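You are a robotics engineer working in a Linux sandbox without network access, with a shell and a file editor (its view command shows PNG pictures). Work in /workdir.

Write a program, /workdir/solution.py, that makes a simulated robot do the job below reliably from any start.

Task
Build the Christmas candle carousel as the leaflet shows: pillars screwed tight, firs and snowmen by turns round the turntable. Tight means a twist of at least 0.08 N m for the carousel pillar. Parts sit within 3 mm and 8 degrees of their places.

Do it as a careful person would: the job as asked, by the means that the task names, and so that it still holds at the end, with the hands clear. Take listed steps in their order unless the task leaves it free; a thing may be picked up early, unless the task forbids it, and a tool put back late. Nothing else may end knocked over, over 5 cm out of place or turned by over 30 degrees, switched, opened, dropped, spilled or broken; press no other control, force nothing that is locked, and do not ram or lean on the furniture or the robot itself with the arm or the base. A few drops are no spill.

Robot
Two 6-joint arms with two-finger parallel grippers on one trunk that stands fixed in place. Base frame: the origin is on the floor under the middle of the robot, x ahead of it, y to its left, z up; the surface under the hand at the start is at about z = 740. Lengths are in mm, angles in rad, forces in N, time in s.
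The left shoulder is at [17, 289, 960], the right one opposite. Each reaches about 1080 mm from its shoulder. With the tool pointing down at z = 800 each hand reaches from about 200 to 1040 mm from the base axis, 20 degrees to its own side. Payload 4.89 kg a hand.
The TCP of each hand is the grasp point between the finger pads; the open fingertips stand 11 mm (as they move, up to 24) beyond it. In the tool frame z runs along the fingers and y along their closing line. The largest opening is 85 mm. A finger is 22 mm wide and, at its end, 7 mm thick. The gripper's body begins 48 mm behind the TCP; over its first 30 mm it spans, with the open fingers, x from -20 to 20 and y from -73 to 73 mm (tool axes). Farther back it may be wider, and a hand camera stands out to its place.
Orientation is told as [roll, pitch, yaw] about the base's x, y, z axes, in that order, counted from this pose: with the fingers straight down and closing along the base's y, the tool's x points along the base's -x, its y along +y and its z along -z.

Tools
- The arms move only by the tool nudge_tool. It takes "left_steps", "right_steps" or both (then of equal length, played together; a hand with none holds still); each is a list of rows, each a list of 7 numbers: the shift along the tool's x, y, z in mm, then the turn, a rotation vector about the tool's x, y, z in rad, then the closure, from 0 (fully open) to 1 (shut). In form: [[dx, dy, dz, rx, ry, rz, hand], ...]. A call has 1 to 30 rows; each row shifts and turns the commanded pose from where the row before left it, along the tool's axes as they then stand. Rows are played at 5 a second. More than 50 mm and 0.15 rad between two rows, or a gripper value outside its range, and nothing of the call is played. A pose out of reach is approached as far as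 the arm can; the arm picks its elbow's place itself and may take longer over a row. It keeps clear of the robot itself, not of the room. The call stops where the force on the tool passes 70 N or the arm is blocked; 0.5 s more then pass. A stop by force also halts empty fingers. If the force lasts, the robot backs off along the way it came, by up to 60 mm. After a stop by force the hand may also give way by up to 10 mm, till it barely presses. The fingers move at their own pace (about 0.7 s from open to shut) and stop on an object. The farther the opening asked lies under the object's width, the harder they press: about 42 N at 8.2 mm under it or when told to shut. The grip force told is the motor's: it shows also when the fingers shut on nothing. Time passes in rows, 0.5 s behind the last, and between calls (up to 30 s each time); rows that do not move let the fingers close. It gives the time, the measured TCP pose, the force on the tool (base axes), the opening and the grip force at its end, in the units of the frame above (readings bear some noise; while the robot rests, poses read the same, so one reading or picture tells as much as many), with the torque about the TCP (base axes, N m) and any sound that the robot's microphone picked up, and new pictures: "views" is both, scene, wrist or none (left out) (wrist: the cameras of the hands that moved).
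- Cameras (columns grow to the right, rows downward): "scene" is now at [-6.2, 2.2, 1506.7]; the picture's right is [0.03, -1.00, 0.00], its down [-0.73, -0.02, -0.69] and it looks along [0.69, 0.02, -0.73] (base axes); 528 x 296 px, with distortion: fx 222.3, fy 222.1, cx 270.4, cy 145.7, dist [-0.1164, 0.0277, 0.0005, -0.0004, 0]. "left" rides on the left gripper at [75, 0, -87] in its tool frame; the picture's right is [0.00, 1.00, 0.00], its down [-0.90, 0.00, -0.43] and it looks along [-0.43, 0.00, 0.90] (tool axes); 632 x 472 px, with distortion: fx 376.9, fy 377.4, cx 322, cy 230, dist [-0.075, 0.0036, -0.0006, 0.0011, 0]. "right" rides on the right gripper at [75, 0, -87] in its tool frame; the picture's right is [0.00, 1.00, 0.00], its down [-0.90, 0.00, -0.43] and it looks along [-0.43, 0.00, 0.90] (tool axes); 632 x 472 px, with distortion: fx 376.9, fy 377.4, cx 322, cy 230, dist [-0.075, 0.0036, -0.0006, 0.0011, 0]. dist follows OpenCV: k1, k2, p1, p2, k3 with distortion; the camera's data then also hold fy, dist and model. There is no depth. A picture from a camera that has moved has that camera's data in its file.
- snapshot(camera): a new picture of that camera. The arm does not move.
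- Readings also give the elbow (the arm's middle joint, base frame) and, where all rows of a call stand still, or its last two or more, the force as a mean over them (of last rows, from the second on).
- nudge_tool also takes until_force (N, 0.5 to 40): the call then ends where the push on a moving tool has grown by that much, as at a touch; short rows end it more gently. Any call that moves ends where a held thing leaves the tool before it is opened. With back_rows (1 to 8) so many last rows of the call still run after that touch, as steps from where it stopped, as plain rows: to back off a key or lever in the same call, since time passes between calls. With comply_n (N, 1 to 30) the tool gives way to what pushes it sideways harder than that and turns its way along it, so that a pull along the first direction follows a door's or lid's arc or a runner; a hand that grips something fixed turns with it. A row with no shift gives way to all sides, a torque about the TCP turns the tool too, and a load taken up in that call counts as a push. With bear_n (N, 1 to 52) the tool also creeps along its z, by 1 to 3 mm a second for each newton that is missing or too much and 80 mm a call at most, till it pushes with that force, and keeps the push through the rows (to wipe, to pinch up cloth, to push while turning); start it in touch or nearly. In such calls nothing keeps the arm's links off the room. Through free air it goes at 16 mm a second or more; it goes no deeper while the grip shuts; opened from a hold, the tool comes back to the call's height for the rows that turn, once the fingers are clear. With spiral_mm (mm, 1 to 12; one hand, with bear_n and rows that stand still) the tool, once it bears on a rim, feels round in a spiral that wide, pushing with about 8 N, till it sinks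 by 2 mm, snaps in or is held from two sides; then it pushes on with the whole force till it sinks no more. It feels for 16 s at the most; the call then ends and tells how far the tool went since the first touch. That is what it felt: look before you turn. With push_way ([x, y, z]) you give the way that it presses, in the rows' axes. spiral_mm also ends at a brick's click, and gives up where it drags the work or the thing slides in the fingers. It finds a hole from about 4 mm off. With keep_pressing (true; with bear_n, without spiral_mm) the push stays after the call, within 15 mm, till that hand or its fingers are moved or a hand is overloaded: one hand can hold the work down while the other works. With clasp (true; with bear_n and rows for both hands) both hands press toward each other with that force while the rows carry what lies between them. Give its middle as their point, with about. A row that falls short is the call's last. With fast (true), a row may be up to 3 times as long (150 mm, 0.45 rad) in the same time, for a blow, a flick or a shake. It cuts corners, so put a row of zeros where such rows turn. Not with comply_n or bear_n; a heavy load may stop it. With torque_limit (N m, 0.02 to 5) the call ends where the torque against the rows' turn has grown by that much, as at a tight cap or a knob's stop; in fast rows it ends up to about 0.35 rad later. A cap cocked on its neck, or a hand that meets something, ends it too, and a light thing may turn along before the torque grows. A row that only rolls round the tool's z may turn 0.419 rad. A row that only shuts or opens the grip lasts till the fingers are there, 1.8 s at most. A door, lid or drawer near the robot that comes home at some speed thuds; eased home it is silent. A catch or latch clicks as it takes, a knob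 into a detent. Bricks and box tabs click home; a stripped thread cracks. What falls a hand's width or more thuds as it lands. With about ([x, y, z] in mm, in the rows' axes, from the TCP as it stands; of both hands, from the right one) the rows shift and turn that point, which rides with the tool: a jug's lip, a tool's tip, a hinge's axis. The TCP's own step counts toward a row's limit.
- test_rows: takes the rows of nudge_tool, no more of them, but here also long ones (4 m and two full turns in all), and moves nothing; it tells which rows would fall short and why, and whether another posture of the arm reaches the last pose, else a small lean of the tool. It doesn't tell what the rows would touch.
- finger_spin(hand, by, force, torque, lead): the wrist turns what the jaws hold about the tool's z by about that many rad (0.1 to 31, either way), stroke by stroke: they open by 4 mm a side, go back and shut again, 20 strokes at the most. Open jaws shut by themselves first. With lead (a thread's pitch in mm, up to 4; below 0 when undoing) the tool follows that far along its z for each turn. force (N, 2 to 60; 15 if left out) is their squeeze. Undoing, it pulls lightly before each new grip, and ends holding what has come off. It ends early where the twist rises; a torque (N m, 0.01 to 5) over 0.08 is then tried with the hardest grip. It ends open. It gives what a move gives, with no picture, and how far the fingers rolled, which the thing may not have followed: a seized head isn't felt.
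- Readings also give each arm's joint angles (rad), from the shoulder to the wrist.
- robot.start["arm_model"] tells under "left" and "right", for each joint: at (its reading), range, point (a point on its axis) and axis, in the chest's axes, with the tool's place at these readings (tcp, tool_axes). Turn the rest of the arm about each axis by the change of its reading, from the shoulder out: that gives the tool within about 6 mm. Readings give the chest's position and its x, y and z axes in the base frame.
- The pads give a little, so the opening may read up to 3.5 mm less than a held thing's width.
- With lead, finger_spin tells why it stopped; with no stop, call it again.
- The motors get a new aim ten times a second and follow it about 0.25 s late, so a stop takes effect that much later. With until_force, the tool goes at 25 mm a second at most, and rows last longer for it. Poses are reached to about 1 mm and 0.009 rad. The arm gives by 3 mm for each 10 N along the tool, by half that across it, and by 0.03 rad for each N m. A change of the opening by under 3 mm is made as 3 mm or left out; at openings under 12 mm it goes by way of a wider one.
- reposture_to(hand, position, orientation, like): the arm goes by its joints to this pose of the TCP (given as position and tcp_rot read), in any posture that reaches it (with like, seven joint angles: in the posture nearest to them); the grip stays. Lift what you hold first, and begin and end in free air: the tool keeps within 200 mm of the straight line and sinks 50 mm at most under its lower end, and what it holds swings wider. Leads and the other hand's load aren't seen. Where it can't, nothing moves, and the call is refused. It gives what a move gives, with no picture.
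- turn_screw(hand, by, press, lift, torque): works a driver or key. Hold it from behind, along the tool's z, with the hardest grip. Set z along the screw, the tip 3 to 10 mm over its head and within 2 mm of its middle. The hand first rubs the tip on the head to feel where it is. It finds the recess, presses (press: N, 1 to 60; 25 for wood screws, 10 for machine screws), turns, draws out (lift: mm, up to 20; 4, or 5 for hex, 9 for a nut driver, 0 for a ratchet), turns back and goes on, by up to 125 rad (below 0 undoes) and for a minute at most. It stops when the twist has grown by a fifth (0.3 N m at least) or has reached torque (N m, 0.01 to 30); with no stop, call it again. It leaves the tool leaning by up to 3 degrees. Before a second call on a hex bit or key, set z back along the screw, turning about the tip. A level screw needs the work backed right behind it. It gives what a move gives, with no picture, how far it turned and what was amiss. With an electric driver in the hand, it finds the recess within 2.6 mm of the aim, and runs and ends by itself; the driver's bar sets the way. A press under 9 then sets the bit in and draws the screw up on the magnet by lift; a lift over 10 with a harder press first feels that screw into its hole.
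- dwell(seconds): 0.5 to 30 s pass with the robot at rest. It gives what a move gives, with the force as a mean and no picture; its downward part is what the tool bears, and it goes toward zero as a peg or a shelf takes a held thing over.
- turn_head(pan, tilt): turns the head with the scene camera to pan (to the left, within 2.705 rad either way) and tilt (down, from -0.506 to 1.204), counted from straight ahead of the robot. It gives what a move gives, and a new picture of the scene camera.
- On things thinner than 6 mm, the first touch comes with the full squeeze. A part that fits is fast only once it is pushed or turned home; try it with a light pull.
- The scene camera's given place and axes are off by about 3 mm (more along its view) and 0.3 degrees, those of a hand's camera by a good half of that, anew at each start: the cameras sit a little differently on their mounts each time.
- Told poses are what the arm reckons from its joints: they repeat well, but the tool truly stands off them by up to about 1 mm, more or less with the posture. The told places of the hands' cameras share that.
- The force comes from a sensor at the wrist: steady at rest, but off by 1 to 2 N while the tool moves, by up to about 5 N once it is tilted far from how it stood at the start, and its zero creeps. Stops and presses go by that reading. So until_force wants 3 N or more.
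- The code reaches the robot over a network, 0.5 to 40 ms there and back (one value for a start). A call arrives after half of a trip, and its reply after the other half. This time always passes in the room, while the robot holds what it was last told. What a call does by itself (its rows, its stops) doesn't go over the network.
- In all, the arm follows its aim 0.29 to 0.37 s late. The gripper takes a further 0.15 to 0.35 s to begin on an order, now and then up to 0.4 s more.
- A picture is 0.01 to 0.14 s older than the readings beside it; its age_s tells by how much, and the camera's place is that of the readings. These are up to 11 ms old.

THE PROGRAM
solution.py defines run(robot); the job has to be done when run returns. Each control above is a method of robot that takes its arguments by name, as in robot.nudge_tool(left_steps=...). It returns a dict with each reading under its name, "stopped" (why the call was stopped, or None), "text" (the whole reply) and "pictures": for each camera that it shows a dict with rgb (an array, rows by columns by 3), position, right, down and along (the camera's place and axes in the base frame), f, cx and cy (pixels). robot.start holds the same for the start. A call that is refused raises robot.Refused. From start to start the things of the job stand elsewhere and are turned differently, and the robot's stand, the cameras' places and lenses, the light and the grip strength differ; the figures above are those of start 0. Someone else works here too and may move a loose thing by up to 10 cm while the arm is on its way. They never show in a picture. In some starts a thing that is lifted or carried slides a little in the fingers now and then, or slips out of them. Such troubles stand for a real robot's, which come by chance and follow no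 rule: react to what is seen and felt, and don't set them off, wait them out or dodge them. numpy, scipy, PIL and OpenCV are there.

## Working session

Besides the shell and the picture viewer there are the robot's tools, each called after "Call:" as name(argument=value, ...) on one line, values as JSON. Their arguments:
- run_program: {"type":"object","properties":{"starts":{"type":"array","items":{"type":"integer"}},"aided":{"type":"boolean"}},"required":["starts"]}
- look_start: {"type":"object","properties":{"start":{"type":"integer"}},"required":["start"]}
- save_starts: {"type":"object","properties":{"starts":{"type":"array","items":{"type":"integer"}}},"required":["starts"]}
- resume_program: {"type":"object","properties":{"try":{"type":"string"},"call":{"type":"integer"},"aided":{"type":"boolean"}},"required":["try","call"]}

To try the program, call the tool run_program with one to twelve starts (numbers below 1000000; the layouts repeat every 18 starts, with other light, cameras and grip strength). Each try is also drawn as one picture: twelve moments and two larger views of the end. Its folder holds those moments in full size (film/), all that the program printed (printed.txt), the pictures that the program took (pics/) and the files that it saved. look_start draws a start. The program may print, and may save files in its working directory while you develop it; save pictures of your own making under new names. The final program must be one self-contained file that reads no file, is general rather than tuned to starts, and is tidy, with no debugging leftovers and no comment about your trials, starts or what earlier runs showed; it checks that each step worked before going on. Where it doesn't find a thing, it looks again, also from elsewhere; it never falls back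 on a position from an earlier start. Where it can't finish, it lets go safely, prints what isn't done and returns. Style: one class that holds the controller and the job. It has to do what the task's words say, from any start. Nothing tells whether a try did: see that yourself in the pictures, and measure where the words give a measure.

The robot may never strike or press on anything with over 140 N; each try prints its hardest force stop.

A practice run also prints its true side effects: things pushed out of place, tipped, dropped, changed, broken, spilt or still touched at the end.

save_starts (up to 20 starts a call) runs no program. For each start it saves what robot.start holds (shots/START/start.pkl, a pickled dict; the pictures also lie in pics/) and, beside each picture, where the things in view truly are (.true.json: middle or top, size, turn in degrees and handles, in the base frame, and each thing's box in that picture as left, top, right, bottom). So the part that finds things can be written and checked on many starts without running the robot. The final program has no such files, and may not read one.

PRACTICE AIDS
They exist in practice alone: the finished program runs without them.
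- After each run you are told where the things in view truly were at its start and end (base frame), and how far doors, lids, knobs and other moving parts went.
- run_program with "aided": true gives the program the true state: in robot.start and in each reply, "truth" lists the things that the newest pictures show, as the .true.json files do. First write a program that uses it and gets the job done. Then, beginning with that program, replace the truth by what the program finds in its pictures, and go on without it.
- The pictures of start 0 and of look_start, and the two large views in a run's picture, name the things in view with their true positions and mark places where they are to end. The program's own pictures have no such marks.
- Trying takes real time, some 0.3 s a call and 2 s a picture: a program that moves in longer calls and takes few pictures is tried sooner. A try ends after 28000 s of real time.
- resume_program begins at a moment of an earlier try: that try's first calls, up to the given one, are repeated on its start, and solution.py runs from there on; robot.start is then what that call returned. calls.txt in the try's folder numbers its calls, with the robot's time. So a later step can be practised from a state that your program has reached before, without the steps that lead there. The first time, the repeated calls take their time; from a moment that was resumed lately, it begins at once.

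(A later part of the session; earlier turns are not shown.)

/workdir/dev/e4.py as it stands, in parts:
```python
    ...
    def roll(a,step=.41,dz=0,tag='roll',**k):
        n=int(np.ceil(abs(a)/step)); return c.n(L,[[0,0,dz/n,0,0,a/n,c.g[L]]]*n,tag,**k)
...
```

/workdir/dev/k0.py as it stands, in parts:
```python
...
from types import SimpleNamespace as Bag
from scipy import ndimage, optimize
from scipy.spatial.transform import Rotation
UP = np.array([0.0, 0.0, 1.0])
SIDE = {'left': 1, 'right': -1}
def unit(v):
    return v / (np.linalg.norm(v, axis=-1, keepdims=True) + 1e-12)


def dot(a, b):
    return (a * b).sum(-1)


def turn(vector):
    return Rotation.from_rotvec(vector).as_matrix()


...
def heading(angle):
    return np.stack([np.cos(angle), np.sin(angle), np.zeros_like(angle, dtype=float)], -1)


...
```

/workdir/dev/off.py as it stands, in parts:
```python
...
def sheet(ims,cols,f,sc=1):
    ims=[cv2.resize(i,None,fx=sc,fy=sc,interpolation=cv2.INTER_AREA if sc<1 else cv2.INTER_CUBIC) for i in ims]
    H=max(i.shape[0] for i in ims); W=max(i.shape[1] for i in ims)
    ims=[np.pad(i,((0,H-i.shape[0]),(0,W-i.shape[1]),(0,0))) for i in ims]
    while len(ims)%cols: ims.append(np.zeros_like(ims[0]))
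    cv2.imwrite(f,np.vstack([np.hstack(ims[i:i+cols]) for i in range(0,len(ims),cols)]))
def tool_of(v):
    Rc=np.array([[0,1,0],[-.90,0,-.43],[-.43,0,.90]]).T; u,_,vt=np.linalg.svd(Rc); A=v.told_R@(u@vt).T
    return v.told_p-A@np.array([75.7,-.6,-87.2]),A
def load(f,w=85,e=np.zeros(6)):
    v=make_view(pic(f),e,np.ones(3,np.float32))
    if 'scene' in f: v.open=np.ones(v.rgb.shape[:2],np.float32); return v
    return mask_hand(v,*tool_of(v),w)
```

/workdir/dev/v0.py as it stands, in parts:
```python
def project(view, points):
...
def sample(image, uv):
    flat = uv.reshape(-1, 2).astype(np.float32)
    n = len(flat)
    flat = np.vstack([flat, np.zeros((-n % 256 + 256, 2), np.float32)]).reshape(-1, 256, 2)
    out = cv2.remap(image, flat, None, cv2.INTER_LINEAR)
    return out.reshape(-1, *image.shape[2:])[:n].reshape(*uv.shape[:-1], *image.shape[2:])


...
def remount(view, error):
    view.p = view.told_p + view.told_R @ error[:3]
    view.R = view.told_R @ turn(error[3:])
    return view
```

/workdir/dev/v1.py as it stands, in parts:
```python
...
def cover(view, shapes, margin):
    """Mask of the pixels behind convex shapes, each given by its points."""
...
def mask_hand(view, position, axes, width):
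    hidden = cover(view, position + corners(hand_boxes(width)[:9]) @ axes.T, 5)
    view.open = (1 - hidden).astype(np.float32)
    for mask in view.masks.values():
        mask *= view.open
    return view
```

View /workdir/dev/m0.png

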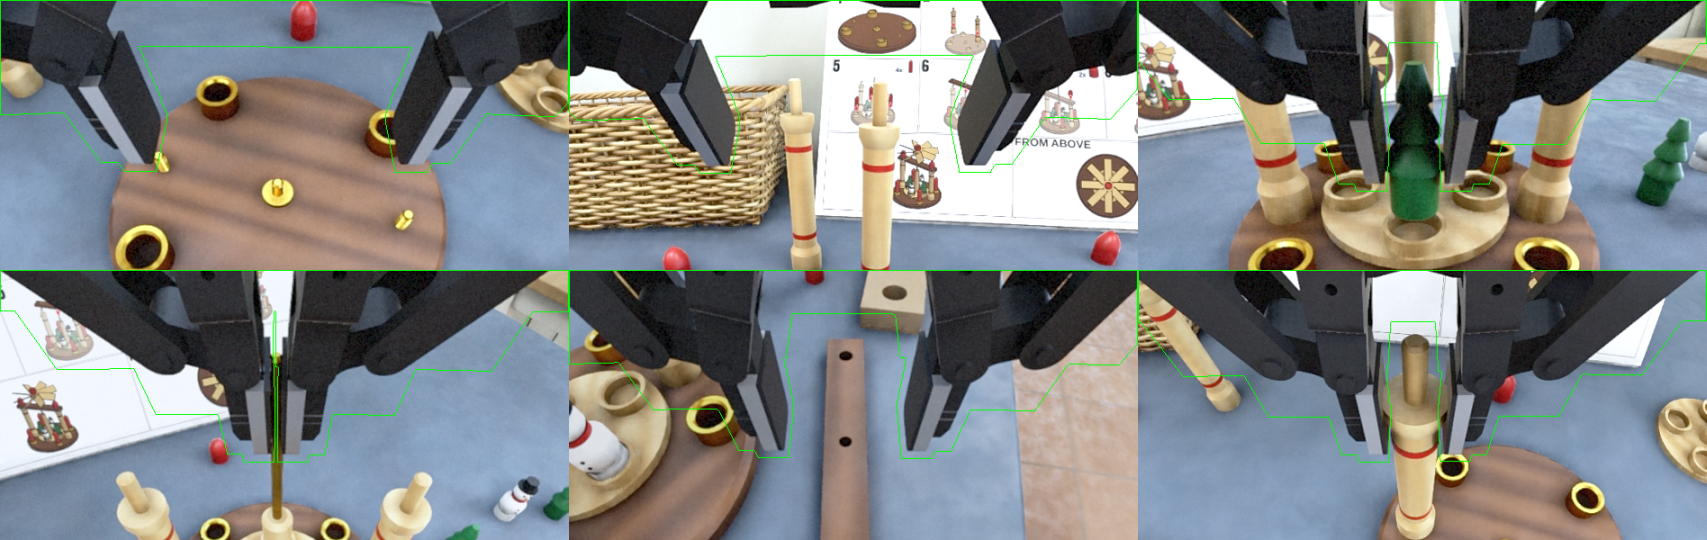

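```bash
cd /workdir && sed -i 's/hand_boxes(width)\[:9\]/hand_boxes(width)[:8]/' dev/v1.py && cat > dev/v2.py <<'E'


# What each part looks like: (colour, height, inner radius, outer radius) of rings round its axis.
LOOKS = {
    'base': [('brown', 18, 20, 50), ('brown', 18, 84, 88), ('table', 0, 98, 106)],
    'fan': [('red', 30, 0, 6), ('red', 38, 0, 5), ('wood', 10, 22, 28), ('table', 0, 84, 90)],
    'turntable': [('wood', 6, 38, 43), ('wood', 6, 14, 24), ('wood', 50, 0, 4), ('wood', 90, 0, 4), ('table', 0, 50, 56)],
    'pillar': [('wood', 10, 0, 9), ('wood', 50, 0, 6), ('wood', 85, 0, 6), ('wood', 120, 0, 7), ('table', 0, 17, 23)],
    'candle': [('red', 18, 0, 5), ('red', 30, 0, 5), ('red', 50, 0, 5)],
    'fir': [('green', 6, 0, 6), ('green', 20, 0, 7), ('green', 45, 0, 3), ('table', 0, 15, 20)],
    'snowman': [('white', 6, 0, 7), ('white', 18, 0, 7), ('table', 0, 14, 19)],
    'finial': [('red', 6, 0, 7), ('red', 20, 0, 5), ('table', 0, 14, 19)],
}
CELL = 2.5


def table_grid(low, high, height):
    x, y = np.meshgrid(np.arange(low[0], high[0], CELL), np.arange(low[1], high[1], CELL), indexing='ij')
    return np.stack([x, y, np.full_like(x, height)], -1)


def layer(views, grid, colour, height):
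    """How well the views agree that the points so high over the grid have this colour (-1 to 1)."""
    votes, seen = 0, 0
    for view in views:
        uv = project(view, grid + height * UP)
        votes = votes + sample(view.masks[colour] - view.masks['table'], uv)
        seen = seen + sample(view.open, uv)
    return (votes / (seen + 0.2)).astype(np.float32)


def bare_table(views, grid):
    return np.max([sample(cv2.erode(view.masks['table'], np.ones((2, 2))), project(view, grid)) for view in views], axis=0)


def smear(image, kernel):
    return cv2.filter2D(image, -1, (kernel / kernel.sum()).astype(np.float32), borderType=cv2.BORDER_CONSTANT)


def likeness(kind, views, grid, bare):
    scores = []
    for colour, height, inner, outer in LOOKS[kind]:
        steps = np.arange(-int(outer / CELL), int(outer / CELL) + 1) * CELL
        radius = np.hypot(steps[:, None], steps)
        ring = (radius >= inner) & (radius <= outer)
        scores.append(smear(bare, ring) + 0.15 if colour == 'table' else smear(layer(views, grid, colour, height), ring))
    return 0.7 * np.min(scores, axis=0) + 0.3 * np.mean(scores, axis=0)


def bridge_likeness(views, grid, bare):
    brown = layer(views, grid, 'brown', 11)
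    steps = np.arange(-38, 39) * CELL
    yaws = np.arange(0, np.pi, np.pi / 48)
    scores = []
    for yaw in yaws:
        along = abs(steps[:, None] * np.cos(yaw) + steps * np.sin(yaw))
        across = abs(steps * np.cos(yaw) - steps[:, None] * np.sin(yaw))
        body = (along < 80) & (across < 10)
        border = (along < 92) & (across < 22) & ((along > 86) | (across > 16))
        inside, outside = smear(brown, body), smear(bare, border)
        scores.append(0.7 * np.minimum(inside, outside + 0.15) + 0.15 * (inside + outside))
    return np.max(scores, axis=0), yaws[np.argmax(scores, axis=0)]
E
cat > /tmp/t.py <<'E'
import time
exec(''.join(open('/workdir/dev/%s.py'%n).read() for n in 'k0 v0 v1 v2 off'.split()))
ims=[]
N={'base':1,'fan':1,'turntable':1,'bridge':1,'pillar':2,'candle':4,'fir':2,'snowman':2,'finial':2}
EX={'base':100,'fan':75,'turntable':52,'pillar':24,'candle':19,'fir':22,'snowman':22,'finial':20,'bridge':20}
for s in (18,19,20,21,22,23,26,27,35):
    d=f'/workdir/runs/011_start{s}/'; J=json.load(open(d+'log.json')); fs=[f for f in sorted(glob.glob(d+'pics/*.png')) if '000_' not in f]
    views=[load(f) for f,l in zip(fs,J['log']) if l[1]=='survey' and l[0]!='scene']
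    t0=time.time(); grid=table_grid((400,-560),(1150,560),740); bare=bare_table(views,grid); taken=np.zeros(bare.shape,bool); out=[]
    for k,n in N.items():
        sc=bridge_likeness(views,grid,bare)[0] if k=='bridge' else likeness(k,views,grid,bare)
        for i in range(n+1):
            sc[taken]=-1; ij=np.unravel_index(sc.argmax(),sc.shape); p=grid[ij]
            e=min(np.linalg.norm(np.array(t['centre'][:2])-p[:2]) for t in J['truth'] if k in t['name'])
            if i<n: taken|=np.linalg.norm(grid-p,axis=-1)<EX[k]; out.append(f'{k[:4] if i==0 else ""} {sc[ij]:.2f}/{e:.0f}')
            else: out.append(f'({sc[ij]:.2f})')
    print(s,' '.join(out),round(time.time()-t0,1)); ims.append(cv2.cvtColor((bare*255).astype(np.uint8)[::-1,::-1],cv2.COLOR_GRAY2BGR))
sheet(ims,3,'/workdir/dev/m0.png',1)
E
python3 /tmp/t.py
```

```text
18 base 0.91/2 (0.13) fan 0.86/5 (0.25) turn 0.95/3 (0.67) brid 0.93/3 (0.78) pill 0.91/3  0.87/6 (0.79) cand 0.95/2  0.91/2  0.91/1  0.89/4 (0.11) fir 0.96/4  0.95/2 (0.07) snow 0.87/262  0.85/3 (0.82) fini 0.98/3  0.98/3 (0.43) 3.8
19 base 0.78/4 (0.41) fan 0.89/4 (0.31) turn 0.92/2 (0.63) brid 0.92/2 (0.77) pill 0.77/255  0.75/6 (0.72) cand 0.95/1  0.95/0  0.94/0  0.94/2 (0.25) fir 0.98/2  0.97/0 (0.08) snow 0.82/365  0.79/4 (0.79) fini 0.97/3  0.96/4 (0.26) 3.6
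20 base 0.88/2 (0.25) fan 0.92/2 (0.21) turn 0.91/2 (0.69) brid 0.93/2 (0.77) pill 0.84/6  0.80/158 (0.79) cand 0.95/2  0.94/2  0.93/1  0.92/2 (0.33) fir 0.96/2  0.95/2 (0.09) snow 0.94/3  0.94/4 (0.82) fini 0.97/1  0.97/2 (0.28) 3.5
21 base 0.89/4 (0.34) fan 0.92/2 (0.16) turn 0.96/3 (0.67) brid 0.94/3 (0.77) pill 0.88/7  0.77/6 (0.77) cand 0.95/2  0.94/4  0.94/3  0.94/4 (0.12) fir 0.98/1  0.97/5 (0.09) snow 0.84/2  0.82/8 (0.82) fini 0.98/2  0.82/6 (0.17) 3.5
22 base 0.89/5 (0.19) fan 0.91/8 (0.25) turn 0.94/3 (0.62) brid 0.93/6 (0.78) pill 0.88/9  0.86/8 (0.77) cand 0.95/4  0.95/5  0.93/4  0.93/4 (0.16) fir 0.98/2  0.96/7 (0.07) snow 0.94/7  0.82/332 (0.80) fini 0.98/2  0.96/2 (0.17) 3.5
23 base 0.83/2 (0.49) fan 0.85/2 (0.17) turn 0.89/2 (0.61) brid 0.93/2 (0.78) pill 0.85/6  0.83/5 (0.72) cand 0.95/1  0.94/2  0.94/4  0.94/2 (0.54) fir 0.97/0  0.95/4 (0.06) snow 0.93/3  0.83/159 (0.77) fini 0.97/2  0.72/4 (0.23) 3.5
26 base 0.75/2 (0.49) fan 0.89/2 (0.21) turn 0.92/2 (0.55) brid 0.92/2 (0.77) pill 0.77/7  0.73/207 (0.72) cand 0.94/2  0.93/4  0.93/2  0.92/1 (0.22) fir 0.97/2  0.96/1 (0.08) snow 0.94/4  0.88/4 (0.83) fini 0.95/5  0.92/2 (0.45) 3.5
27 base 0.90/5 (0.37) fan 0.90/3 (0.17) turn 0.93/0 (0.61) brid 0.94/4 (0.80) pill 0.89/4  0.85/5 (0.73) cand 0.95/3  0.95/4  0.95/4  0.95/2 (0.84) fir 0.98/3  0.97/0 (0.07) snow 0.90/7  0.89/7 (0.82) fini 0.96/2  0.86/6 (0.13) 3.5
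35 base 0.84/3 (0.51) fan 0.86/2 (0.15) turn 0.85/5 (0.51) brid 0.93/0 (0.76) pill 0.85/3  0.75/4 (0.68) cand 0.95/2  0.95/3  0.95/3  0.95/1 (0.06) fir 0.98/1  0.97/1 (0.08) snow 0.92/2  0.85/3 (0.83) fini 0.97/0  0.92/1 (0.12) 3.5
```

View /workdir/dev/m0.png

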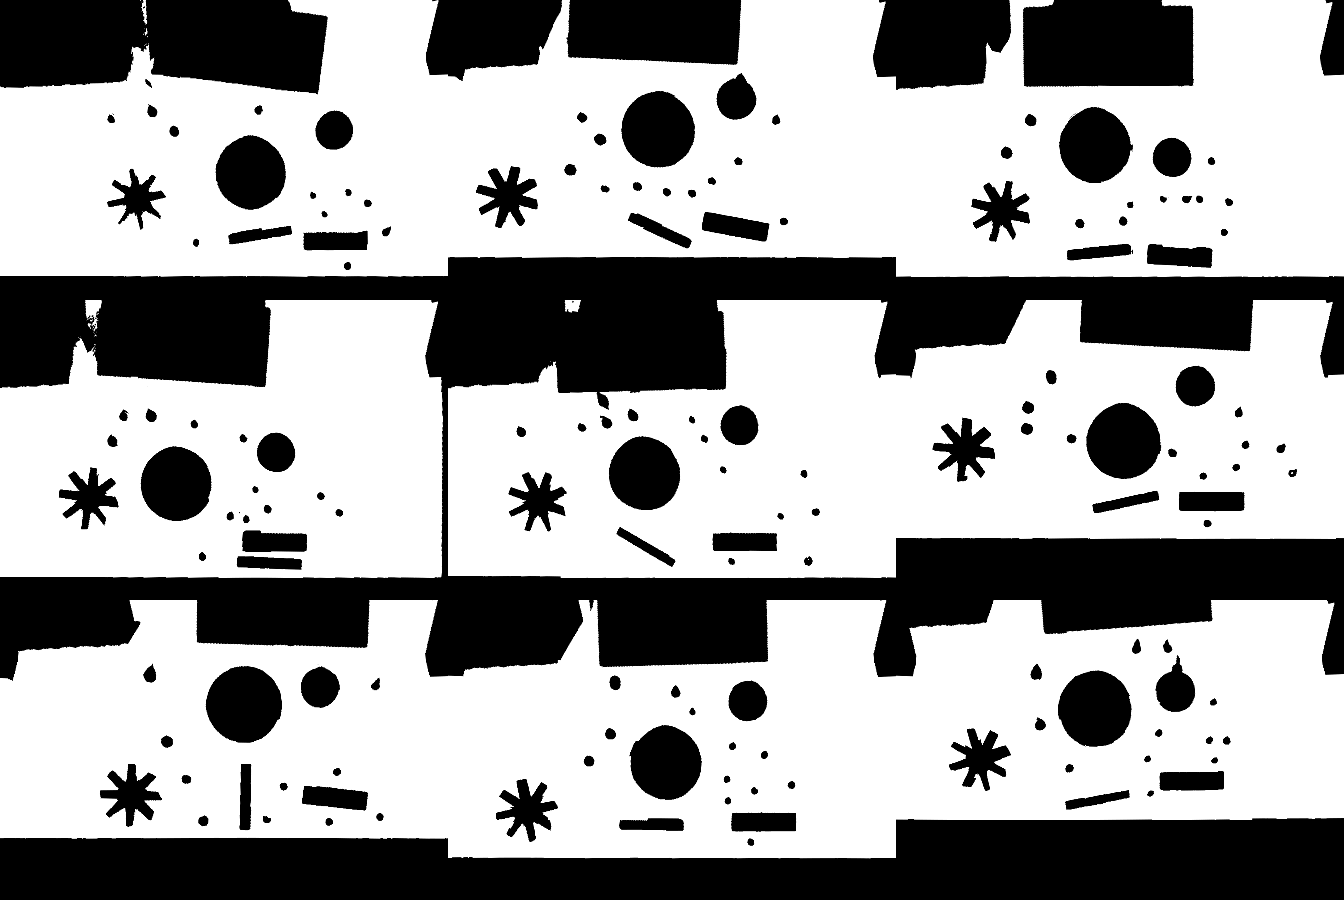

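```bash
cd /workdir && cat > dev/v3.py <<'E'


PROFILES = {
    'pillar': [(12.5, 0), (12.5, 16), (9.5, 22), (9.5, 114), (12, 119), (12, 126), (4, 126), (4, 149)],
    'turntable': [(46, 0), (46, 6), (8, 6), (8, 97), (5, 100), (2.5, 100), (2.5, 190)],
    'snowman': [(9.8, 0), (9.8, 10), (9.3, 11), (10.5, 17), (10.5, 25), (7.2, 30), (7.2, 33), (8, 37), (8, 41), (6.5, 44),
                (8.6, 44), (8.6, 46), (5.5, 46), (5.5, 54)],
    'fir': [(9.8, 0), (9.8, 16), (12, 17), (7, 29), (9.5, 30), (5, 42), (6.5, 43), (3, 56)],
    'candle': [(8, 0), (8, 52), (3, 61)],
    'finial': [(10, 0), (10, 15), (8, 23), (4, 28), (0.5, 29)],
    'fan': [(15, 0), (15, 20), (10.7, 20), (10.7, 37), (7.5, 40)],
    'base': [(92, 0), (92, 14), (88, 18)],
}
COLOUR = {'pillar': 'wood', 'turntable': 'wood', 'snowman': 'white', 'fir': 'green', 'candle': 'red', 'finial': 'red',
          'fan': 'red', 'base': 'brown', 'bridge': 'brown'}


def circle(radius, count=48):
    return radius * heading(np.arange(count) * 2 * np.pi / count)


def rings(kind):
    """The part's surface as a stack of rings of points, in its own frame."""
    if kind == 'bridge':
        edge = np.linspace([-82, -12, 0], [82, -12, 0], 110), np.linspace([82, -12, 0], [82, 12, 0], 16)
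        loop = np.vstack([*edge, -edge[0], -edge[1]])
        return np.array([loop + h * UP for h in np.linspace(0, 12, 9)])
    profile = np.array(PROFILES[kind], float)
    steps = [np.linspace(a, b, int(abs(b[1] - a[1]) / 1.2) + 1, endpoint=False) for a, b in zip(profile, profile[1:])]
    count = 48 if profile[:, 0].max() < 20 else 160
    return np.array([circle(r, count) + h * UP for r, h in np.vstack([*steps, profile[-1:]])])


RINGS = {kind: rings(kind) for kind in COLOUR}


def placed(thing, points):
    return thing.foot + points @ thing.axes.T


def silhouette(view, thing, margin=0):
    stack = placed(thing, RINGS[thing.kind][:, ::2])
    return cover(view, [stack[i:i + 2].reshape(-1, 3) for i in range(len(stack) - 1)], margin)


def outline(view, thing):
    """The thing's own points that lie on its outline in this view, and the outline's normals there."""
    mask = silhouette(view, thing)
    contours = cv2.findContours(mask, cv2.RETR_EXTERNAL, cv2.CHAIN_APPROX_NONE)[0]
    if not contours:
        return np.zeros((0, 3)), np.zeros((0, 2))
    marks = np.vstack(contours)[::2, 0]
    slope = np.gradient(cv2.GaussianBlur(mask.astype(np.float32), (0, 0), 1.8))
    normals = -unit(np.stack([slope[1], slope[0]], -1)[marks[:, 1], marks[:, 0]])
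    points = RINGS[thing.kind].reshape(-1, 3)
    uv = project(view, placed(thing, points))
    gaps, near = spatial.cKDTree(uv).query(marks, 24)
    best = np.where(gaps < 3, dot(uv[near] - marks[:, None], normals[:, None]) - 0.1 * gaps, -9)
    keep = best.max(1) > -1.5
    return points[near[np.arange(len(marks)), best.argmax(1)]][keep], normals[keep]


def find_edges(view, uv, normals, colour, reach):
    """Where, along each normal, the colour ends; and whether it does."""
    steps = np.arange(-reach - 3, reach + 3.01, 0.25)
    lines = uv[:, None] + steps[:, None] * normals[:, None]
    strength = np.linalg.norm(ndimage.gaussian_filter1d(sample(view.rgb, lines), 2.5, axis=1, order=1), axis=-1)
    inside, shown = sample(view.masks[colour], lines), sample(view.open, lines)
    gate = np.clip(inside[:, :-24] - inside[:, 24:], 0, 1) * shown[:, 24:]
    strength = strength[:, 12:-12]
    peak = (strength[:, 1:-1] >= strength[:, :-2]) & (strength[:, 1:-1] > strength[:, 2:])
    worth = (strength * gate)[:, 1:-1] * peak
    k, i = worth.argmax(1) + 1, np.arange(len(uv))
    a, b, c = strength[i, k - 1], strength[i, k], strength[i, k + 1]
    offset = steps[12:-12][k] + 0.25 * np.clip(0.5 * (a - c) / (a - 2 * b + c - 1e-9), -1, 1)
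    return uv + offset[:, None] * normals, worth.max(1) > 1


def shifted(thing, change, pivot):
    """The thing shifted by change[:3] and turned by change[3:] about the pivot."""
    spin = turn(change[3:])
    return Bag(**{**vars(thing), 'foot': pivot + spin @ (thing.foot - pivot) + change[:3], 'axes': spin @ thing.axes})


def fit(views, thing, freedom, reaches=(10, 5, 2.5), pivot=None):
    """Fits the thing's outline to the views. Each row of freedom is a move (shift, turn) of one standard deviation."""
    pivot, freedom = thing.foot if pivot is None else pivot, np.array(freedom, float)
    amounts = np.zeros(len(freedom))
    for reach in reaches:
        guess, marks = shifted(thing, amounts @ freedom, pivot), []
        for view in views:
            points, normals = outline(view, guess)
            uv = project(view, placed(guess, points))
            edges, found = find_edges(view, uv, normals, COLOUR[thing.kind], reach) if len(uv) else (uv, np.zeros(0, bool))
            marks.append((view, points[found], normals[found], edges[found], (sample(view.open, uv) > 0.5).sum()))

        def misfit(x):
            trial = shifted(thing, x @ freedom, pivot)
            return np.concatenate([dot(project(v, placed(trial, p)) - e, n) for v, p, n, e, _ in marks])

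        def cost(x):
            r = misfit(x) / (0.25 * reach)
            return np.r_[np.sign(r) * np.sqrt(np.log1p(r * r)) * 0.5, x]

        amounts = optimize.least_squares(cost, amounts, diff_step=None, method='lm').x
    result = shifted(thing, amounts @ freedom, pivot)
    result.marks, result.res = marks, misfit(amounts)
    result.support = (abs(misfit(amounts)) < 1.3).sum() / (sum(m[4] for m in marks) + 10)
    return result


def rim_edges(view, points, reach):
    uv = project(view, points)
    along = np.roll(uv, -1, 0) - np.roll(uv, 1, 0)
    normals = unit(np.stack([along[:, 1], -along[:, 0]], 1))
    normals *= np.sign(dot(normals, uv - uv.mean(0)))[:, None]
    steps = np.arange(-reach, reach + 0.01, 0.25)
    lines = uv[:, None] + steps[:, None] * normals[:, None]
    fall = -ndimage.gaussian_filter1d(sample(view.rgb[..., 1] - view.rgb[..., 2], lines), 3, axis=1, order=1)
    k, i = fall[:, 1:-1].argmax(1) + 1, np.arange(len(uv))
    a, b, c = fall[i, k - 1], fall[i, k], fall[i, k + 1]
    edges = uv + (steps[k] + 0.25 * np.clip(0.5 * (a - c) / (a - 2 * b + c - 1e-9), -1, 1))[:, None] * normals
    return edges, normals, (b > 2) & (b >= a) & (b >= c) & (sample(view.open, edges) > 0.9)


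def cup_rims(base):
    """The four cups' rims for base = (x, y, z of the foot, yaw)."""
    return base[:3] + 31 * UP + 72 * heading(base[3] + np.pi / 4 + np.arange(4) * np.pi / 2)[:, None] + circle(12.15, 40)


def fit_cups(views, base, error, spread, reaches=(8, 5, 3, 2)):
    """Fits the base (and the camera's mounting error) to the cups' rims; spread holds the standard deviations."""
    start, spread = np.r_[base, error], np.array(spread, float)
    amounts = np.zeros(len(spread))

    def state(x):
        return start + np.r_[x * spread, np.zeros(10 - len(x))]

    for reach in reaches:
        now = state(amounts)
        marks = [[np.array(m) for m in zip(*(rim_edges(remount(v, now[4:]), rim, reach) for rim in cup_rims(now)))] for v in views]

        def misfit(x):
            y = state(x)
            return np.concatenate([dot(project(remount(v, y[4:]), cup_rims(y)) - e, n)[ok] for v, (e, n, ok) in zip(views, marks)])

        def cost(x):
            r = misfit(x) / (0.25 * reach)
            return np.r_[np.sign(r) * np.sqrt(np.log1p(r * r)) * 0.7, x]

        amounts = optimize.least_squares(cost, amounts, method='lm').x
    good = (abs(misfit(amounts)) < 0.8).sum()
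    return state(amounts)[:4], state(amounts)[4:], good
E
sed -i 's/from scipy import ndimage, optimize/from scipy import ndimage, optimize, spatial/' dev/k0.py
cat >> dev/off.py <<'E'
def thing_of(t,z=0):
    k=[k for k in COLOUR if k in t['name']][0]
    return Bag(kind=k,foot=np.r_[t['centre'][:2],t['foot_top_z'][0]+z],axes=turn(UP*np.radians(t['yaw'])))
XY=[[8,0,0,0,0,0],[0,8,0,0,0,0]]
def overlay(v,r,k=4,i=0,size=70):
    _,p,n,e,_=r.marks[i]; uv=project(v,placed(r,outline(v,r)[0])); c=((uv.min(0)+uv.max(0))/2).astype(int); size=max(size,int((uv.max(0)-uv.min(0)).max()/2+8)); k=280/size
    M=np.array([[k,0,-(c[0]-size)*k],[0,k,-(c[1]-size)*k]],float)
    im=cv2.warpAffine(np.clip(255*(v.rgb/255)**.7,0,255).astype(np.uint8)[...,::-1].copy(),M,(560,560),flags=cv2.INTER_CUBIC)
    for q in uv: cv2.circle(im,tuple(np.round(M@np.r_[q,1]).astype(int).tolist()),1,(255,0,255),-1)
    for q in e: cv2.circle(im,tuple(np.round(M@np.r_[q,1]).astype(int).tolist()),1,(0,255,0),-1)
    return im[::-1,::-1].copy()
E
cat > /tmp/t.py <<'E'
import time,pickle
exec(''.join(open('/workdir/dev/%s.py'%n).read() for n in 'k0 v0 v1 v2 v3 off'.split()))
np.set_printoptions(precision=2,suppress=True,linewidth=150)
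cal={}
for s in (18,19,20,21,22,23,26,27,35):
    d=f'/workdir/runs/011_start{s}/'; J=json.load(open(d+'log.json')); fs=[f for f in sorted(glob.glob(d+'pics/*.png')) if '000_' not in f]
    b=thing_of([t for t in J['truth'] if 'base' in t['name']][0]); b=np.r_[b.foot,np.arctan2(b.axes[1,0],b.axes[0,0])]
    for h in SIDE:
        vs=[load(f) for f,l in zip(fs,J['log']) if l[1]=='calib' and l[0]==h]; t0=time.time()
        bb,e,g=fit_cups(vs,b,np.zeros(6),[10,10,3,.1,2,2,3,.004,.004,.004])
        singles=[fit_cups([v],bb,e,[5,5,.5,.05],(3,2))[0]-bb for v in vs]
        print(s,h[0],bb-b,e[:3],e[3:]*1e3,g,np.abs(singles).max(0)[:3],round(time.time()-t0,1)); cal[s,h]=(bb,e)
pickle.dump(cal,open('/tmp/cal.pkl','wb'))
E
python3 /tmp/t.py
```

```text
18 l [ 1.56 -0.88 -0.09 -0.  ] [0.33 0.87 1.65] [ 2.01  2.   -0.96] 480 [0.13 0.1  0.21] 0.3
18 r [ 1.36 -0.76 -0.64  0.  ] [ 0.11 -0.14  3.13] [ 0.43 -2.26 -4.09] 480 [0.1  0.11 0.13] 0.2
19 l [ 0.01 -0.94 -0.21  0.01] [-0.81 -0.36 -5.53] [-2.9   1.73 -0.44] 480 [0.28 0.06 0.32] 0.2
19 r [ 0.09 -0.94 -0.69  0.01] [ 0.17 -0.46  0.  ] [-1.51 -1.02 -1.19] 480 [0.12 0.05 0.24] 0.3
20 l [ 1.    1.01 -0.27  0.  ] [ 0.15 -0.12 -0.4 ] [-1.71  2.39  0.09] 480 [0.01 0.06 0.04] 0.3
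20 r [ 0.23 -0.19 -2.41 -0.  ] [ 0.93 -1.16  3.45] [-0.15 -1.89  0.19] 480 [0.06 0.08 0.13] 0.3
21 l [-0.64  0.24  0.37  0.  ] [ 0.29 -0.09 -0.67] [-2.03  0.69 -2.66] 478 [0.23 0.18 0.22] 0.3
21 r [-0.29  0.36 -0.21 -0.  ] [-0.36  0.65  2.51] [-2.38 -2.94 -1.37] 480 [0.09 0.07 0.19] 0.3
22 l [ 0.93 -2.23  0.03 -0.  ] [ 1.85 -0.08  1.11] [-0.14  2.03 -0.95] 480 [0.12 0.12 0.2 ] 0.3
22 r [ 1.43 -1.18  0.12 -0.  ] [0.87 1.71 0.77] [-5.44 -0.09  2.95] 480 [0.02 0.08 0.16] 0.3
23 l [ 1.75 -0.57 -0.89 -0.01] [-1.3   0.15 -1.34] [-2.13  0.26  0.54] 480 [0.03 0.02 0.1 ] 0.3
23 r [ 1.3  -0.13  0.27 -0.  ] [1.05 1.77 0.81] [-0.48  0.73 -0.19] 480 [0.07 0.03 0.11] 0.3
26 l [-0.27  1.32  0.71 -0.01] [-1.09  0.69 -5.67] [-0.95 -0.56  1.92] 479 [0.15 0.08 0.31] 0.3
26 r [-0.59  1.06  0.46 -0.01] [0.99 0.41 0.12] [ 1.16  0.9  -4.5 ] 480 [0.06 0.13 0.07] 0.2
27 l [-0.81  0.57 -0.22 -0.  ] [-0.04  0.3   2.33] [-0.19  3.22  1.93] 480 [0.1  0.03 0.13] 0.3
27 r [-0.82  0.17 -0.3   0.  ] [ 1.56 -0.13  1.68] [-2.22 -1.19 -4.92] 480 [0.12 0.16 0.11] 0.2
35 l [-0.73 -1.68  0.1   0.  ] [-1.14  0.77  1.81] [-0.37  2.09  2.25] 480 [0.16 0.05 0.21] 0.3
35 r [-0.13 -0.71 -0.02  0.  ] [-1.07 -0.49 -1.03] [1.39 1.74 0.74] 480 [0.09 0.02 0.11] 0.3
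```

```bash
cd /workdir && cat > /tmp/t.py <<'E'
import time,pickle
exec(''.join(open('/workdir/dev/%s.py'%n).read() for n in 'k0 v0 v1 v2 v3 off'.split()))
np.set_printoptions(precision=2,suppress=True,linewidth=150)
eL=np.array([-.0557,-1.2238,-4.158,-.0008,-.0009,.0037]); eR=np.array([-.5035,-.8049,.8757,-.0001,.001,-.0031])
T=[thing_of(t) for t in json.load(open('/workdir/shots/0/pics/000_scene.true.json'))['things']]
ims=[]
for f,w in (('005_start0/pics/013_left',45),('009_start0/pics/276_right',25),('009_start0/pics/299_right',38),('009_start0/pics/337_right',38),('010_start0/pics/369_right',36),('010_start0/pics/400_right',45),('010_start0/pics/431_right',40),('010_start0/pics/462_left',44),('002_start0/pics/025_left',85)):
    v=load('/workdir/runs/'+f,w,eL if 'left' in f else eR); p,A=tool_of(v)
    t=min([t for t in T if t.kind!='base'],key=lambda t:np.linalg.norm(t.foot[:2]-p[:2])); t0=time.time()
    r=fit([v],t,XY+([[0,0,0,0,0,.1]] if t.kind=='bridge' else [])); print(f,t.kind,r.foot-t.foot,round(r.support,2),len(r.res),r.res.mean().round(2),r.res.std().round(2),round(time.time()-t0,2)); ims.append(overlay(v,r,size=40))
sheet(ims,3,'/workdir/dev/m0.png',1)
E
python3 /tmp/t.py
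```

```text
005_start0/pics/013_left pillar [-1.22 -0.33  0.  ] 0.88 170 0.26 0.4 0.05
009_start0/pics/276_right turntable [-1.01 -0.12  0.  ] 0.68 249 -0.17 1.03 0.1
009_start0/pics/299_right fir [-0.58 -0.25  0.  ] 0.73 132 0.04 1.04 0.05
009_start0/pics/337_right snowman [-0.34 -0.87  0.  ] 0.54 92 -0.48 0.75 0.05
010_start0/pics/369_right candle [ 0.24 -0.52  0.  ] 0.87 86 -0.37 0.36 0.06
010_start0/pics/400_right bridge [-0.69 -2.11  0.  ] 0.89 330 0.29 0.54 0.06
010_start0/pics/431_right finial [-0.65 -0.86  0.  ] 0.85 79 0.15 0.62 0.04
010_start0/pics/462_left fan [ 0.25 -1.07  0.  ] 0.22 35 0.43 1.05 0.04
002_start0/pics/025_left pillar [ 0.03 -0.73  0.  ] 0.8 268 -0.11 0.72 0.07
```

View /workdir/dev/m0.png

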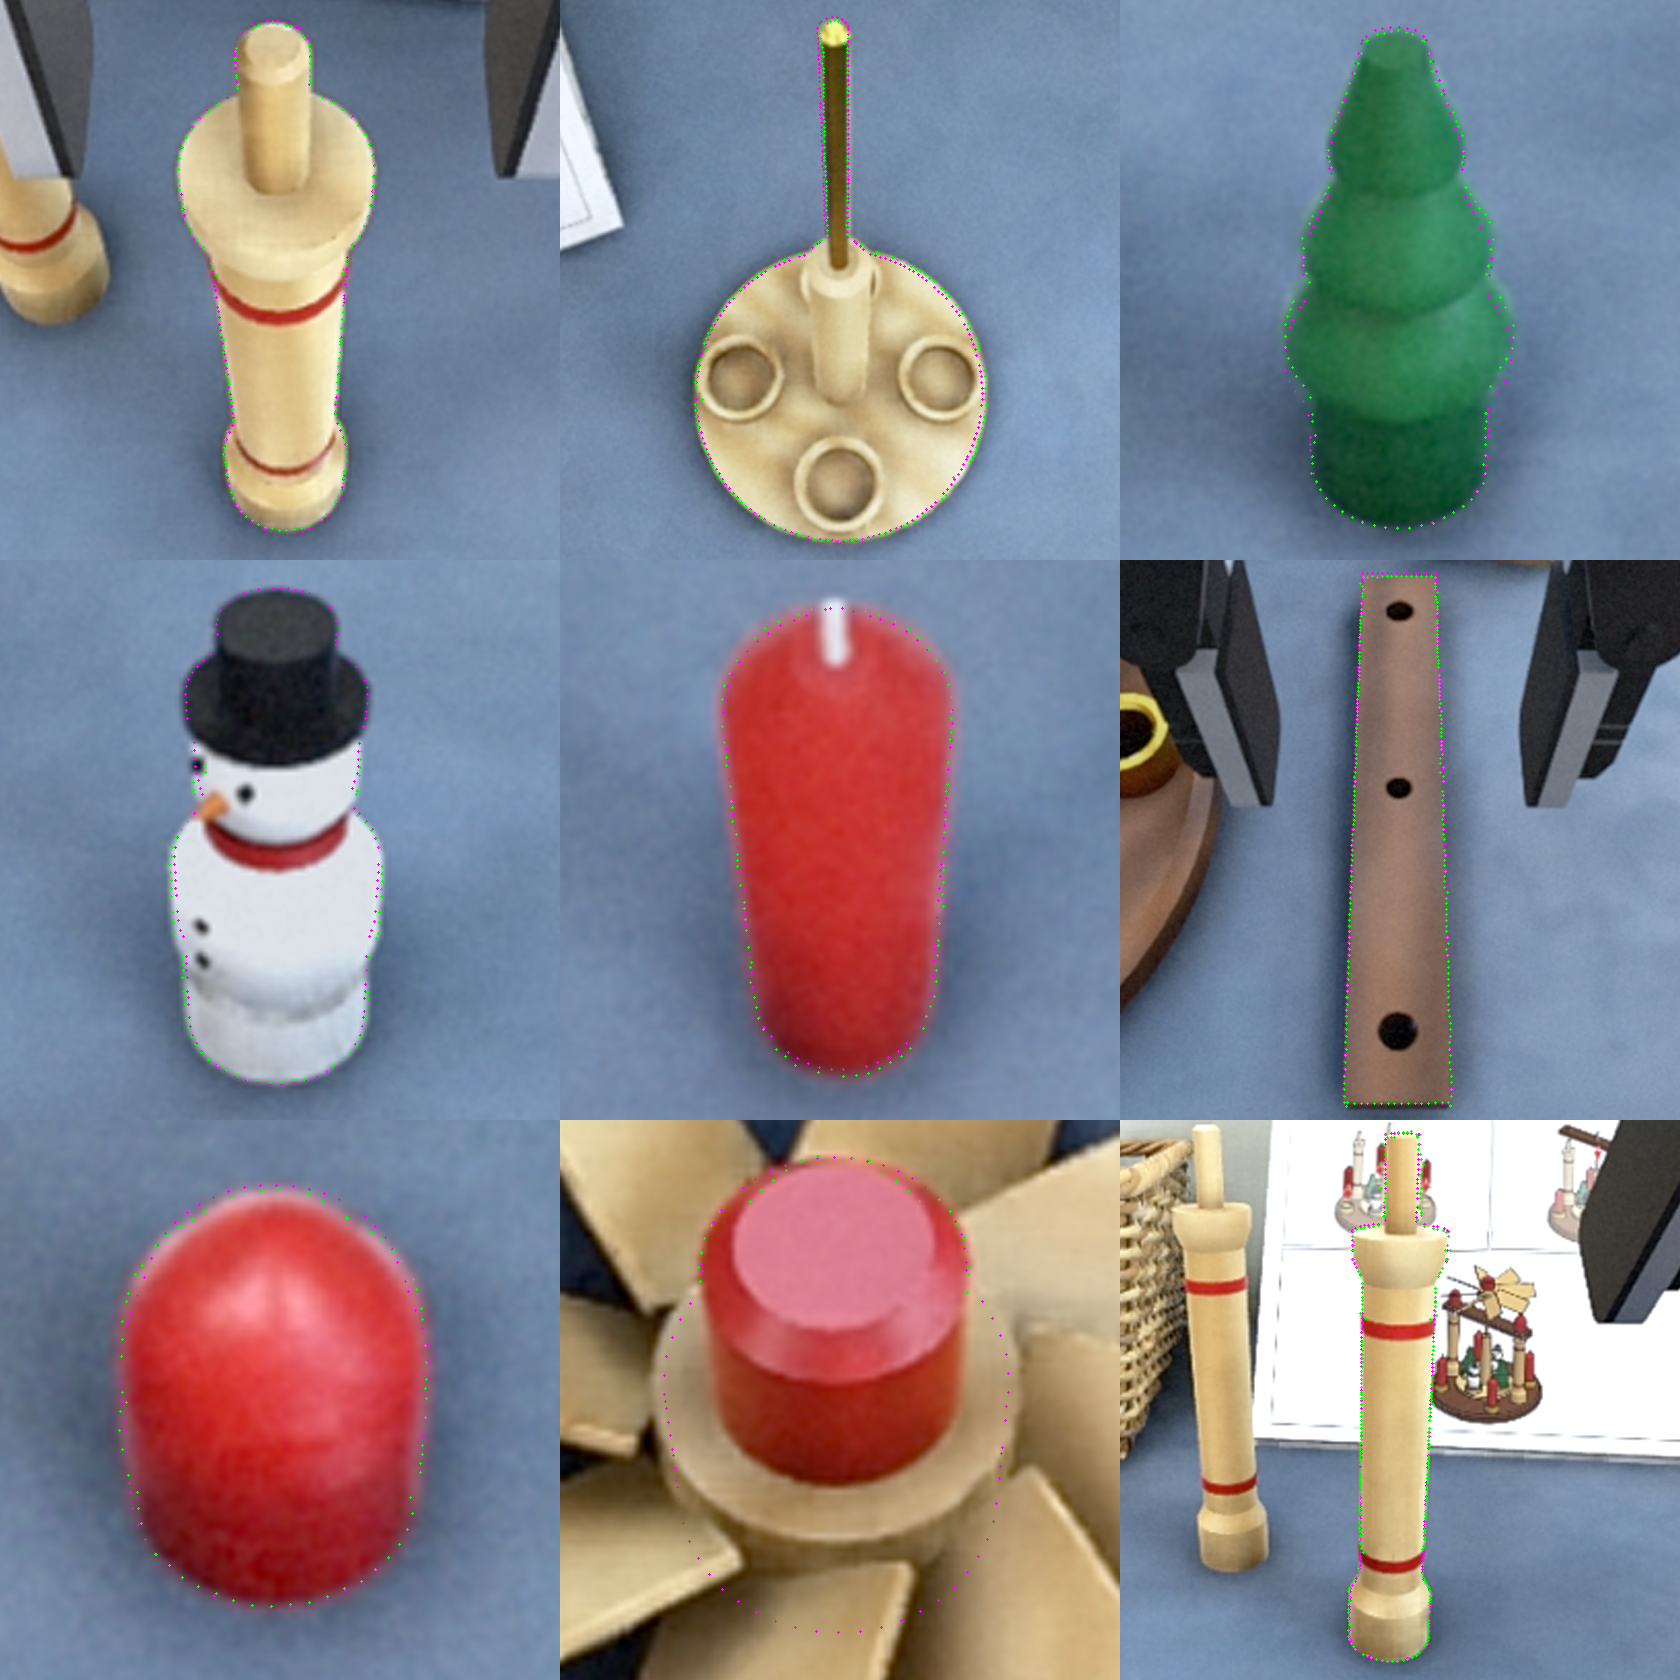

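```bash
cd /workdir && sed -i "s/'fan': \[(15, 0), (15, 20), (10.7, 20), (10.7, 37), (7.5, 40)\]/'fan': [(11, 20), (11, 37), (8, 40)]/; s/'turntable': \[(46, 0), (46, 6)/'turntable': [(46.5, 0), (46.5, 6)/" dev/v3.py && cat > dev/prof.py <<'E'
import time,pickle
exec(''.join(open('/workdir/dev/%s.py'%n).read() for n in 'k0 v0 v1 v2 v3 off'.split()))
np.set_printoptions(precision=2,suppress=True,linewidth=150)
eL=np.array([-.0557,-1.2238,-4.158,-.0008,-.0009,.0037]); eR=np.array([-.5035,-.8049,.8757,-.0001,.001,-.0031])
T=[thing_of(t) for t in json.load(open('/workdir/shots/0/pics/000_scene.true.json'))['things']]
fs=[f for r in('002','004') for f in sorted(glob.glob(f'/workdir/runs/{r}_start0/pics/*t.png')) if '000_' not in f]
V=[(load(f,85,eL if 'left' in f else eR),'left' in f) for f in fs]
cal=pickle.load(open('/tmp/cal.pkl','rb'))
pts={k:[] for k in PROFILES}
def collect(vs,t,far):
    vs=[v for v in vs if np.linalg.norm(v.p-t.foot)<far and sample(v.open,project(v,t.foot+[[0,0,0],[0,0,20]])).min()>.5]
    if len(vs)<2: return
    r=fit(vs,t,XY)
    if r.support<.4: return
    for v,p,n,e,_ in r.marks:
        P=placed(r,p); uv=project(v,P); res=dot(e-uv,n); d=unit(P-v.p); dist=((P-v.p)@v.R)[:,2]
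        N=(n@v.R[:,:2].T); N=unit(N-d*dot(N,d)[:,None]); Q=p+(N*(res*dist/377)[:,None])@r.axes
        pts[t.kind]+=[(np.hypot(q[0],q[1]),q[2]) for q in Q]
for t in T:
    if t.kind in PROFILES:
        for l in (0,1): collect([v for v,h in V if h==l],t,330)
for (s,h),(bb,e) in cal.items():
    d=f'/workdir/runs/011_start{s}/'; J=json.load(open(d+'log.json')); fs=[f for f in sorted(glob.glob(d+'pics/*.png')) if '000_' not in f]
    vs=[load(f,85,e) for f,l in zip(fs,J['log']) if l[1]=='calib' and l[0]==h]
    for t in J['truth']:
        t=thing_of(t,bb[2]-740)
        if t.kind in PROFILES: collect(vs,t,420)
pickle.dump(pts,open('/tmp/pts.pkl','wb'))
ims=[]
def panel(k,r0,h0,sc=14):
    im=np.full((900,240,3),255,np.uint8); f=lambda r,h:(int((r-r0)*sc+5),int(880-(h-h0)*sc))
    for x in range(int(r0),int(r0)+17): cv2.line(im,f(x,h0-2),f(x,h0+70),(180,180,180) if x%5==0 else (235,235,235),1)
    for y in range(h0,h0+64):
        cv2.line(im,f(r0,y),f(r0+20,y),(180,180,180) if y%5==0 else (235,235,235),1)
        if y%5==0: cv2.putText(im,str(y),(205,f(0,y)[1]),0,.4,(0,0,0),1)
    for r,h in pts[k]:
        x,y=f(r,h)
        if 0<=x<240 and 0<=y<900: im[y,x]=im[y,x]*.3
    cv2.polylines(im,[np.array([f(*p) for p in PROFILES[k]])],False,(0,0,255),1); cv2.putText(im,f'{k} r{r0}',(5,12),0,.5,(255,0,0),1); return im
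sheet([panel(*a) for a in (('snowman',0,0),('fir',0,0),('candle',0,0),('finial',0,0),('fan',0,0),('pillar',0,0),('pillar',0,90),('turntable',35,0))],8,'/workdir/dev/m0.png')
for k,lo,hi in (('turntable',20,90),('turntable',110,180),('base',0,18),('pillar',30,110),('pillar',130,145),('candle',5,45)):
    p=np.array(pts[k]); print(k,np.median(p[(p[:,1]>=lo)&(p[:,1]<hi),0]))
p=np.array(pts['turntable']); print(np.median(p[p[:,1]>189.3],0)); p=np.array(pts['base']); print([np.median(p[abs(p[:,1]-h)<1],0) for h in (0,7,14,18)])
E
python3 dev/prof.py
```

```text
turntable 8.233507486929499
turntable 2.1750363394779373
base 91.83376338213762
pillar 9.576916782444368
pillar 4.083524251001086
candle 7.902959871525673
[  2.42 189.64]
[array([90.81,  0.21]), array([92.12,  7.  ]), array([91.88, 13.98]), array([87.92, 17.9 ])]
```

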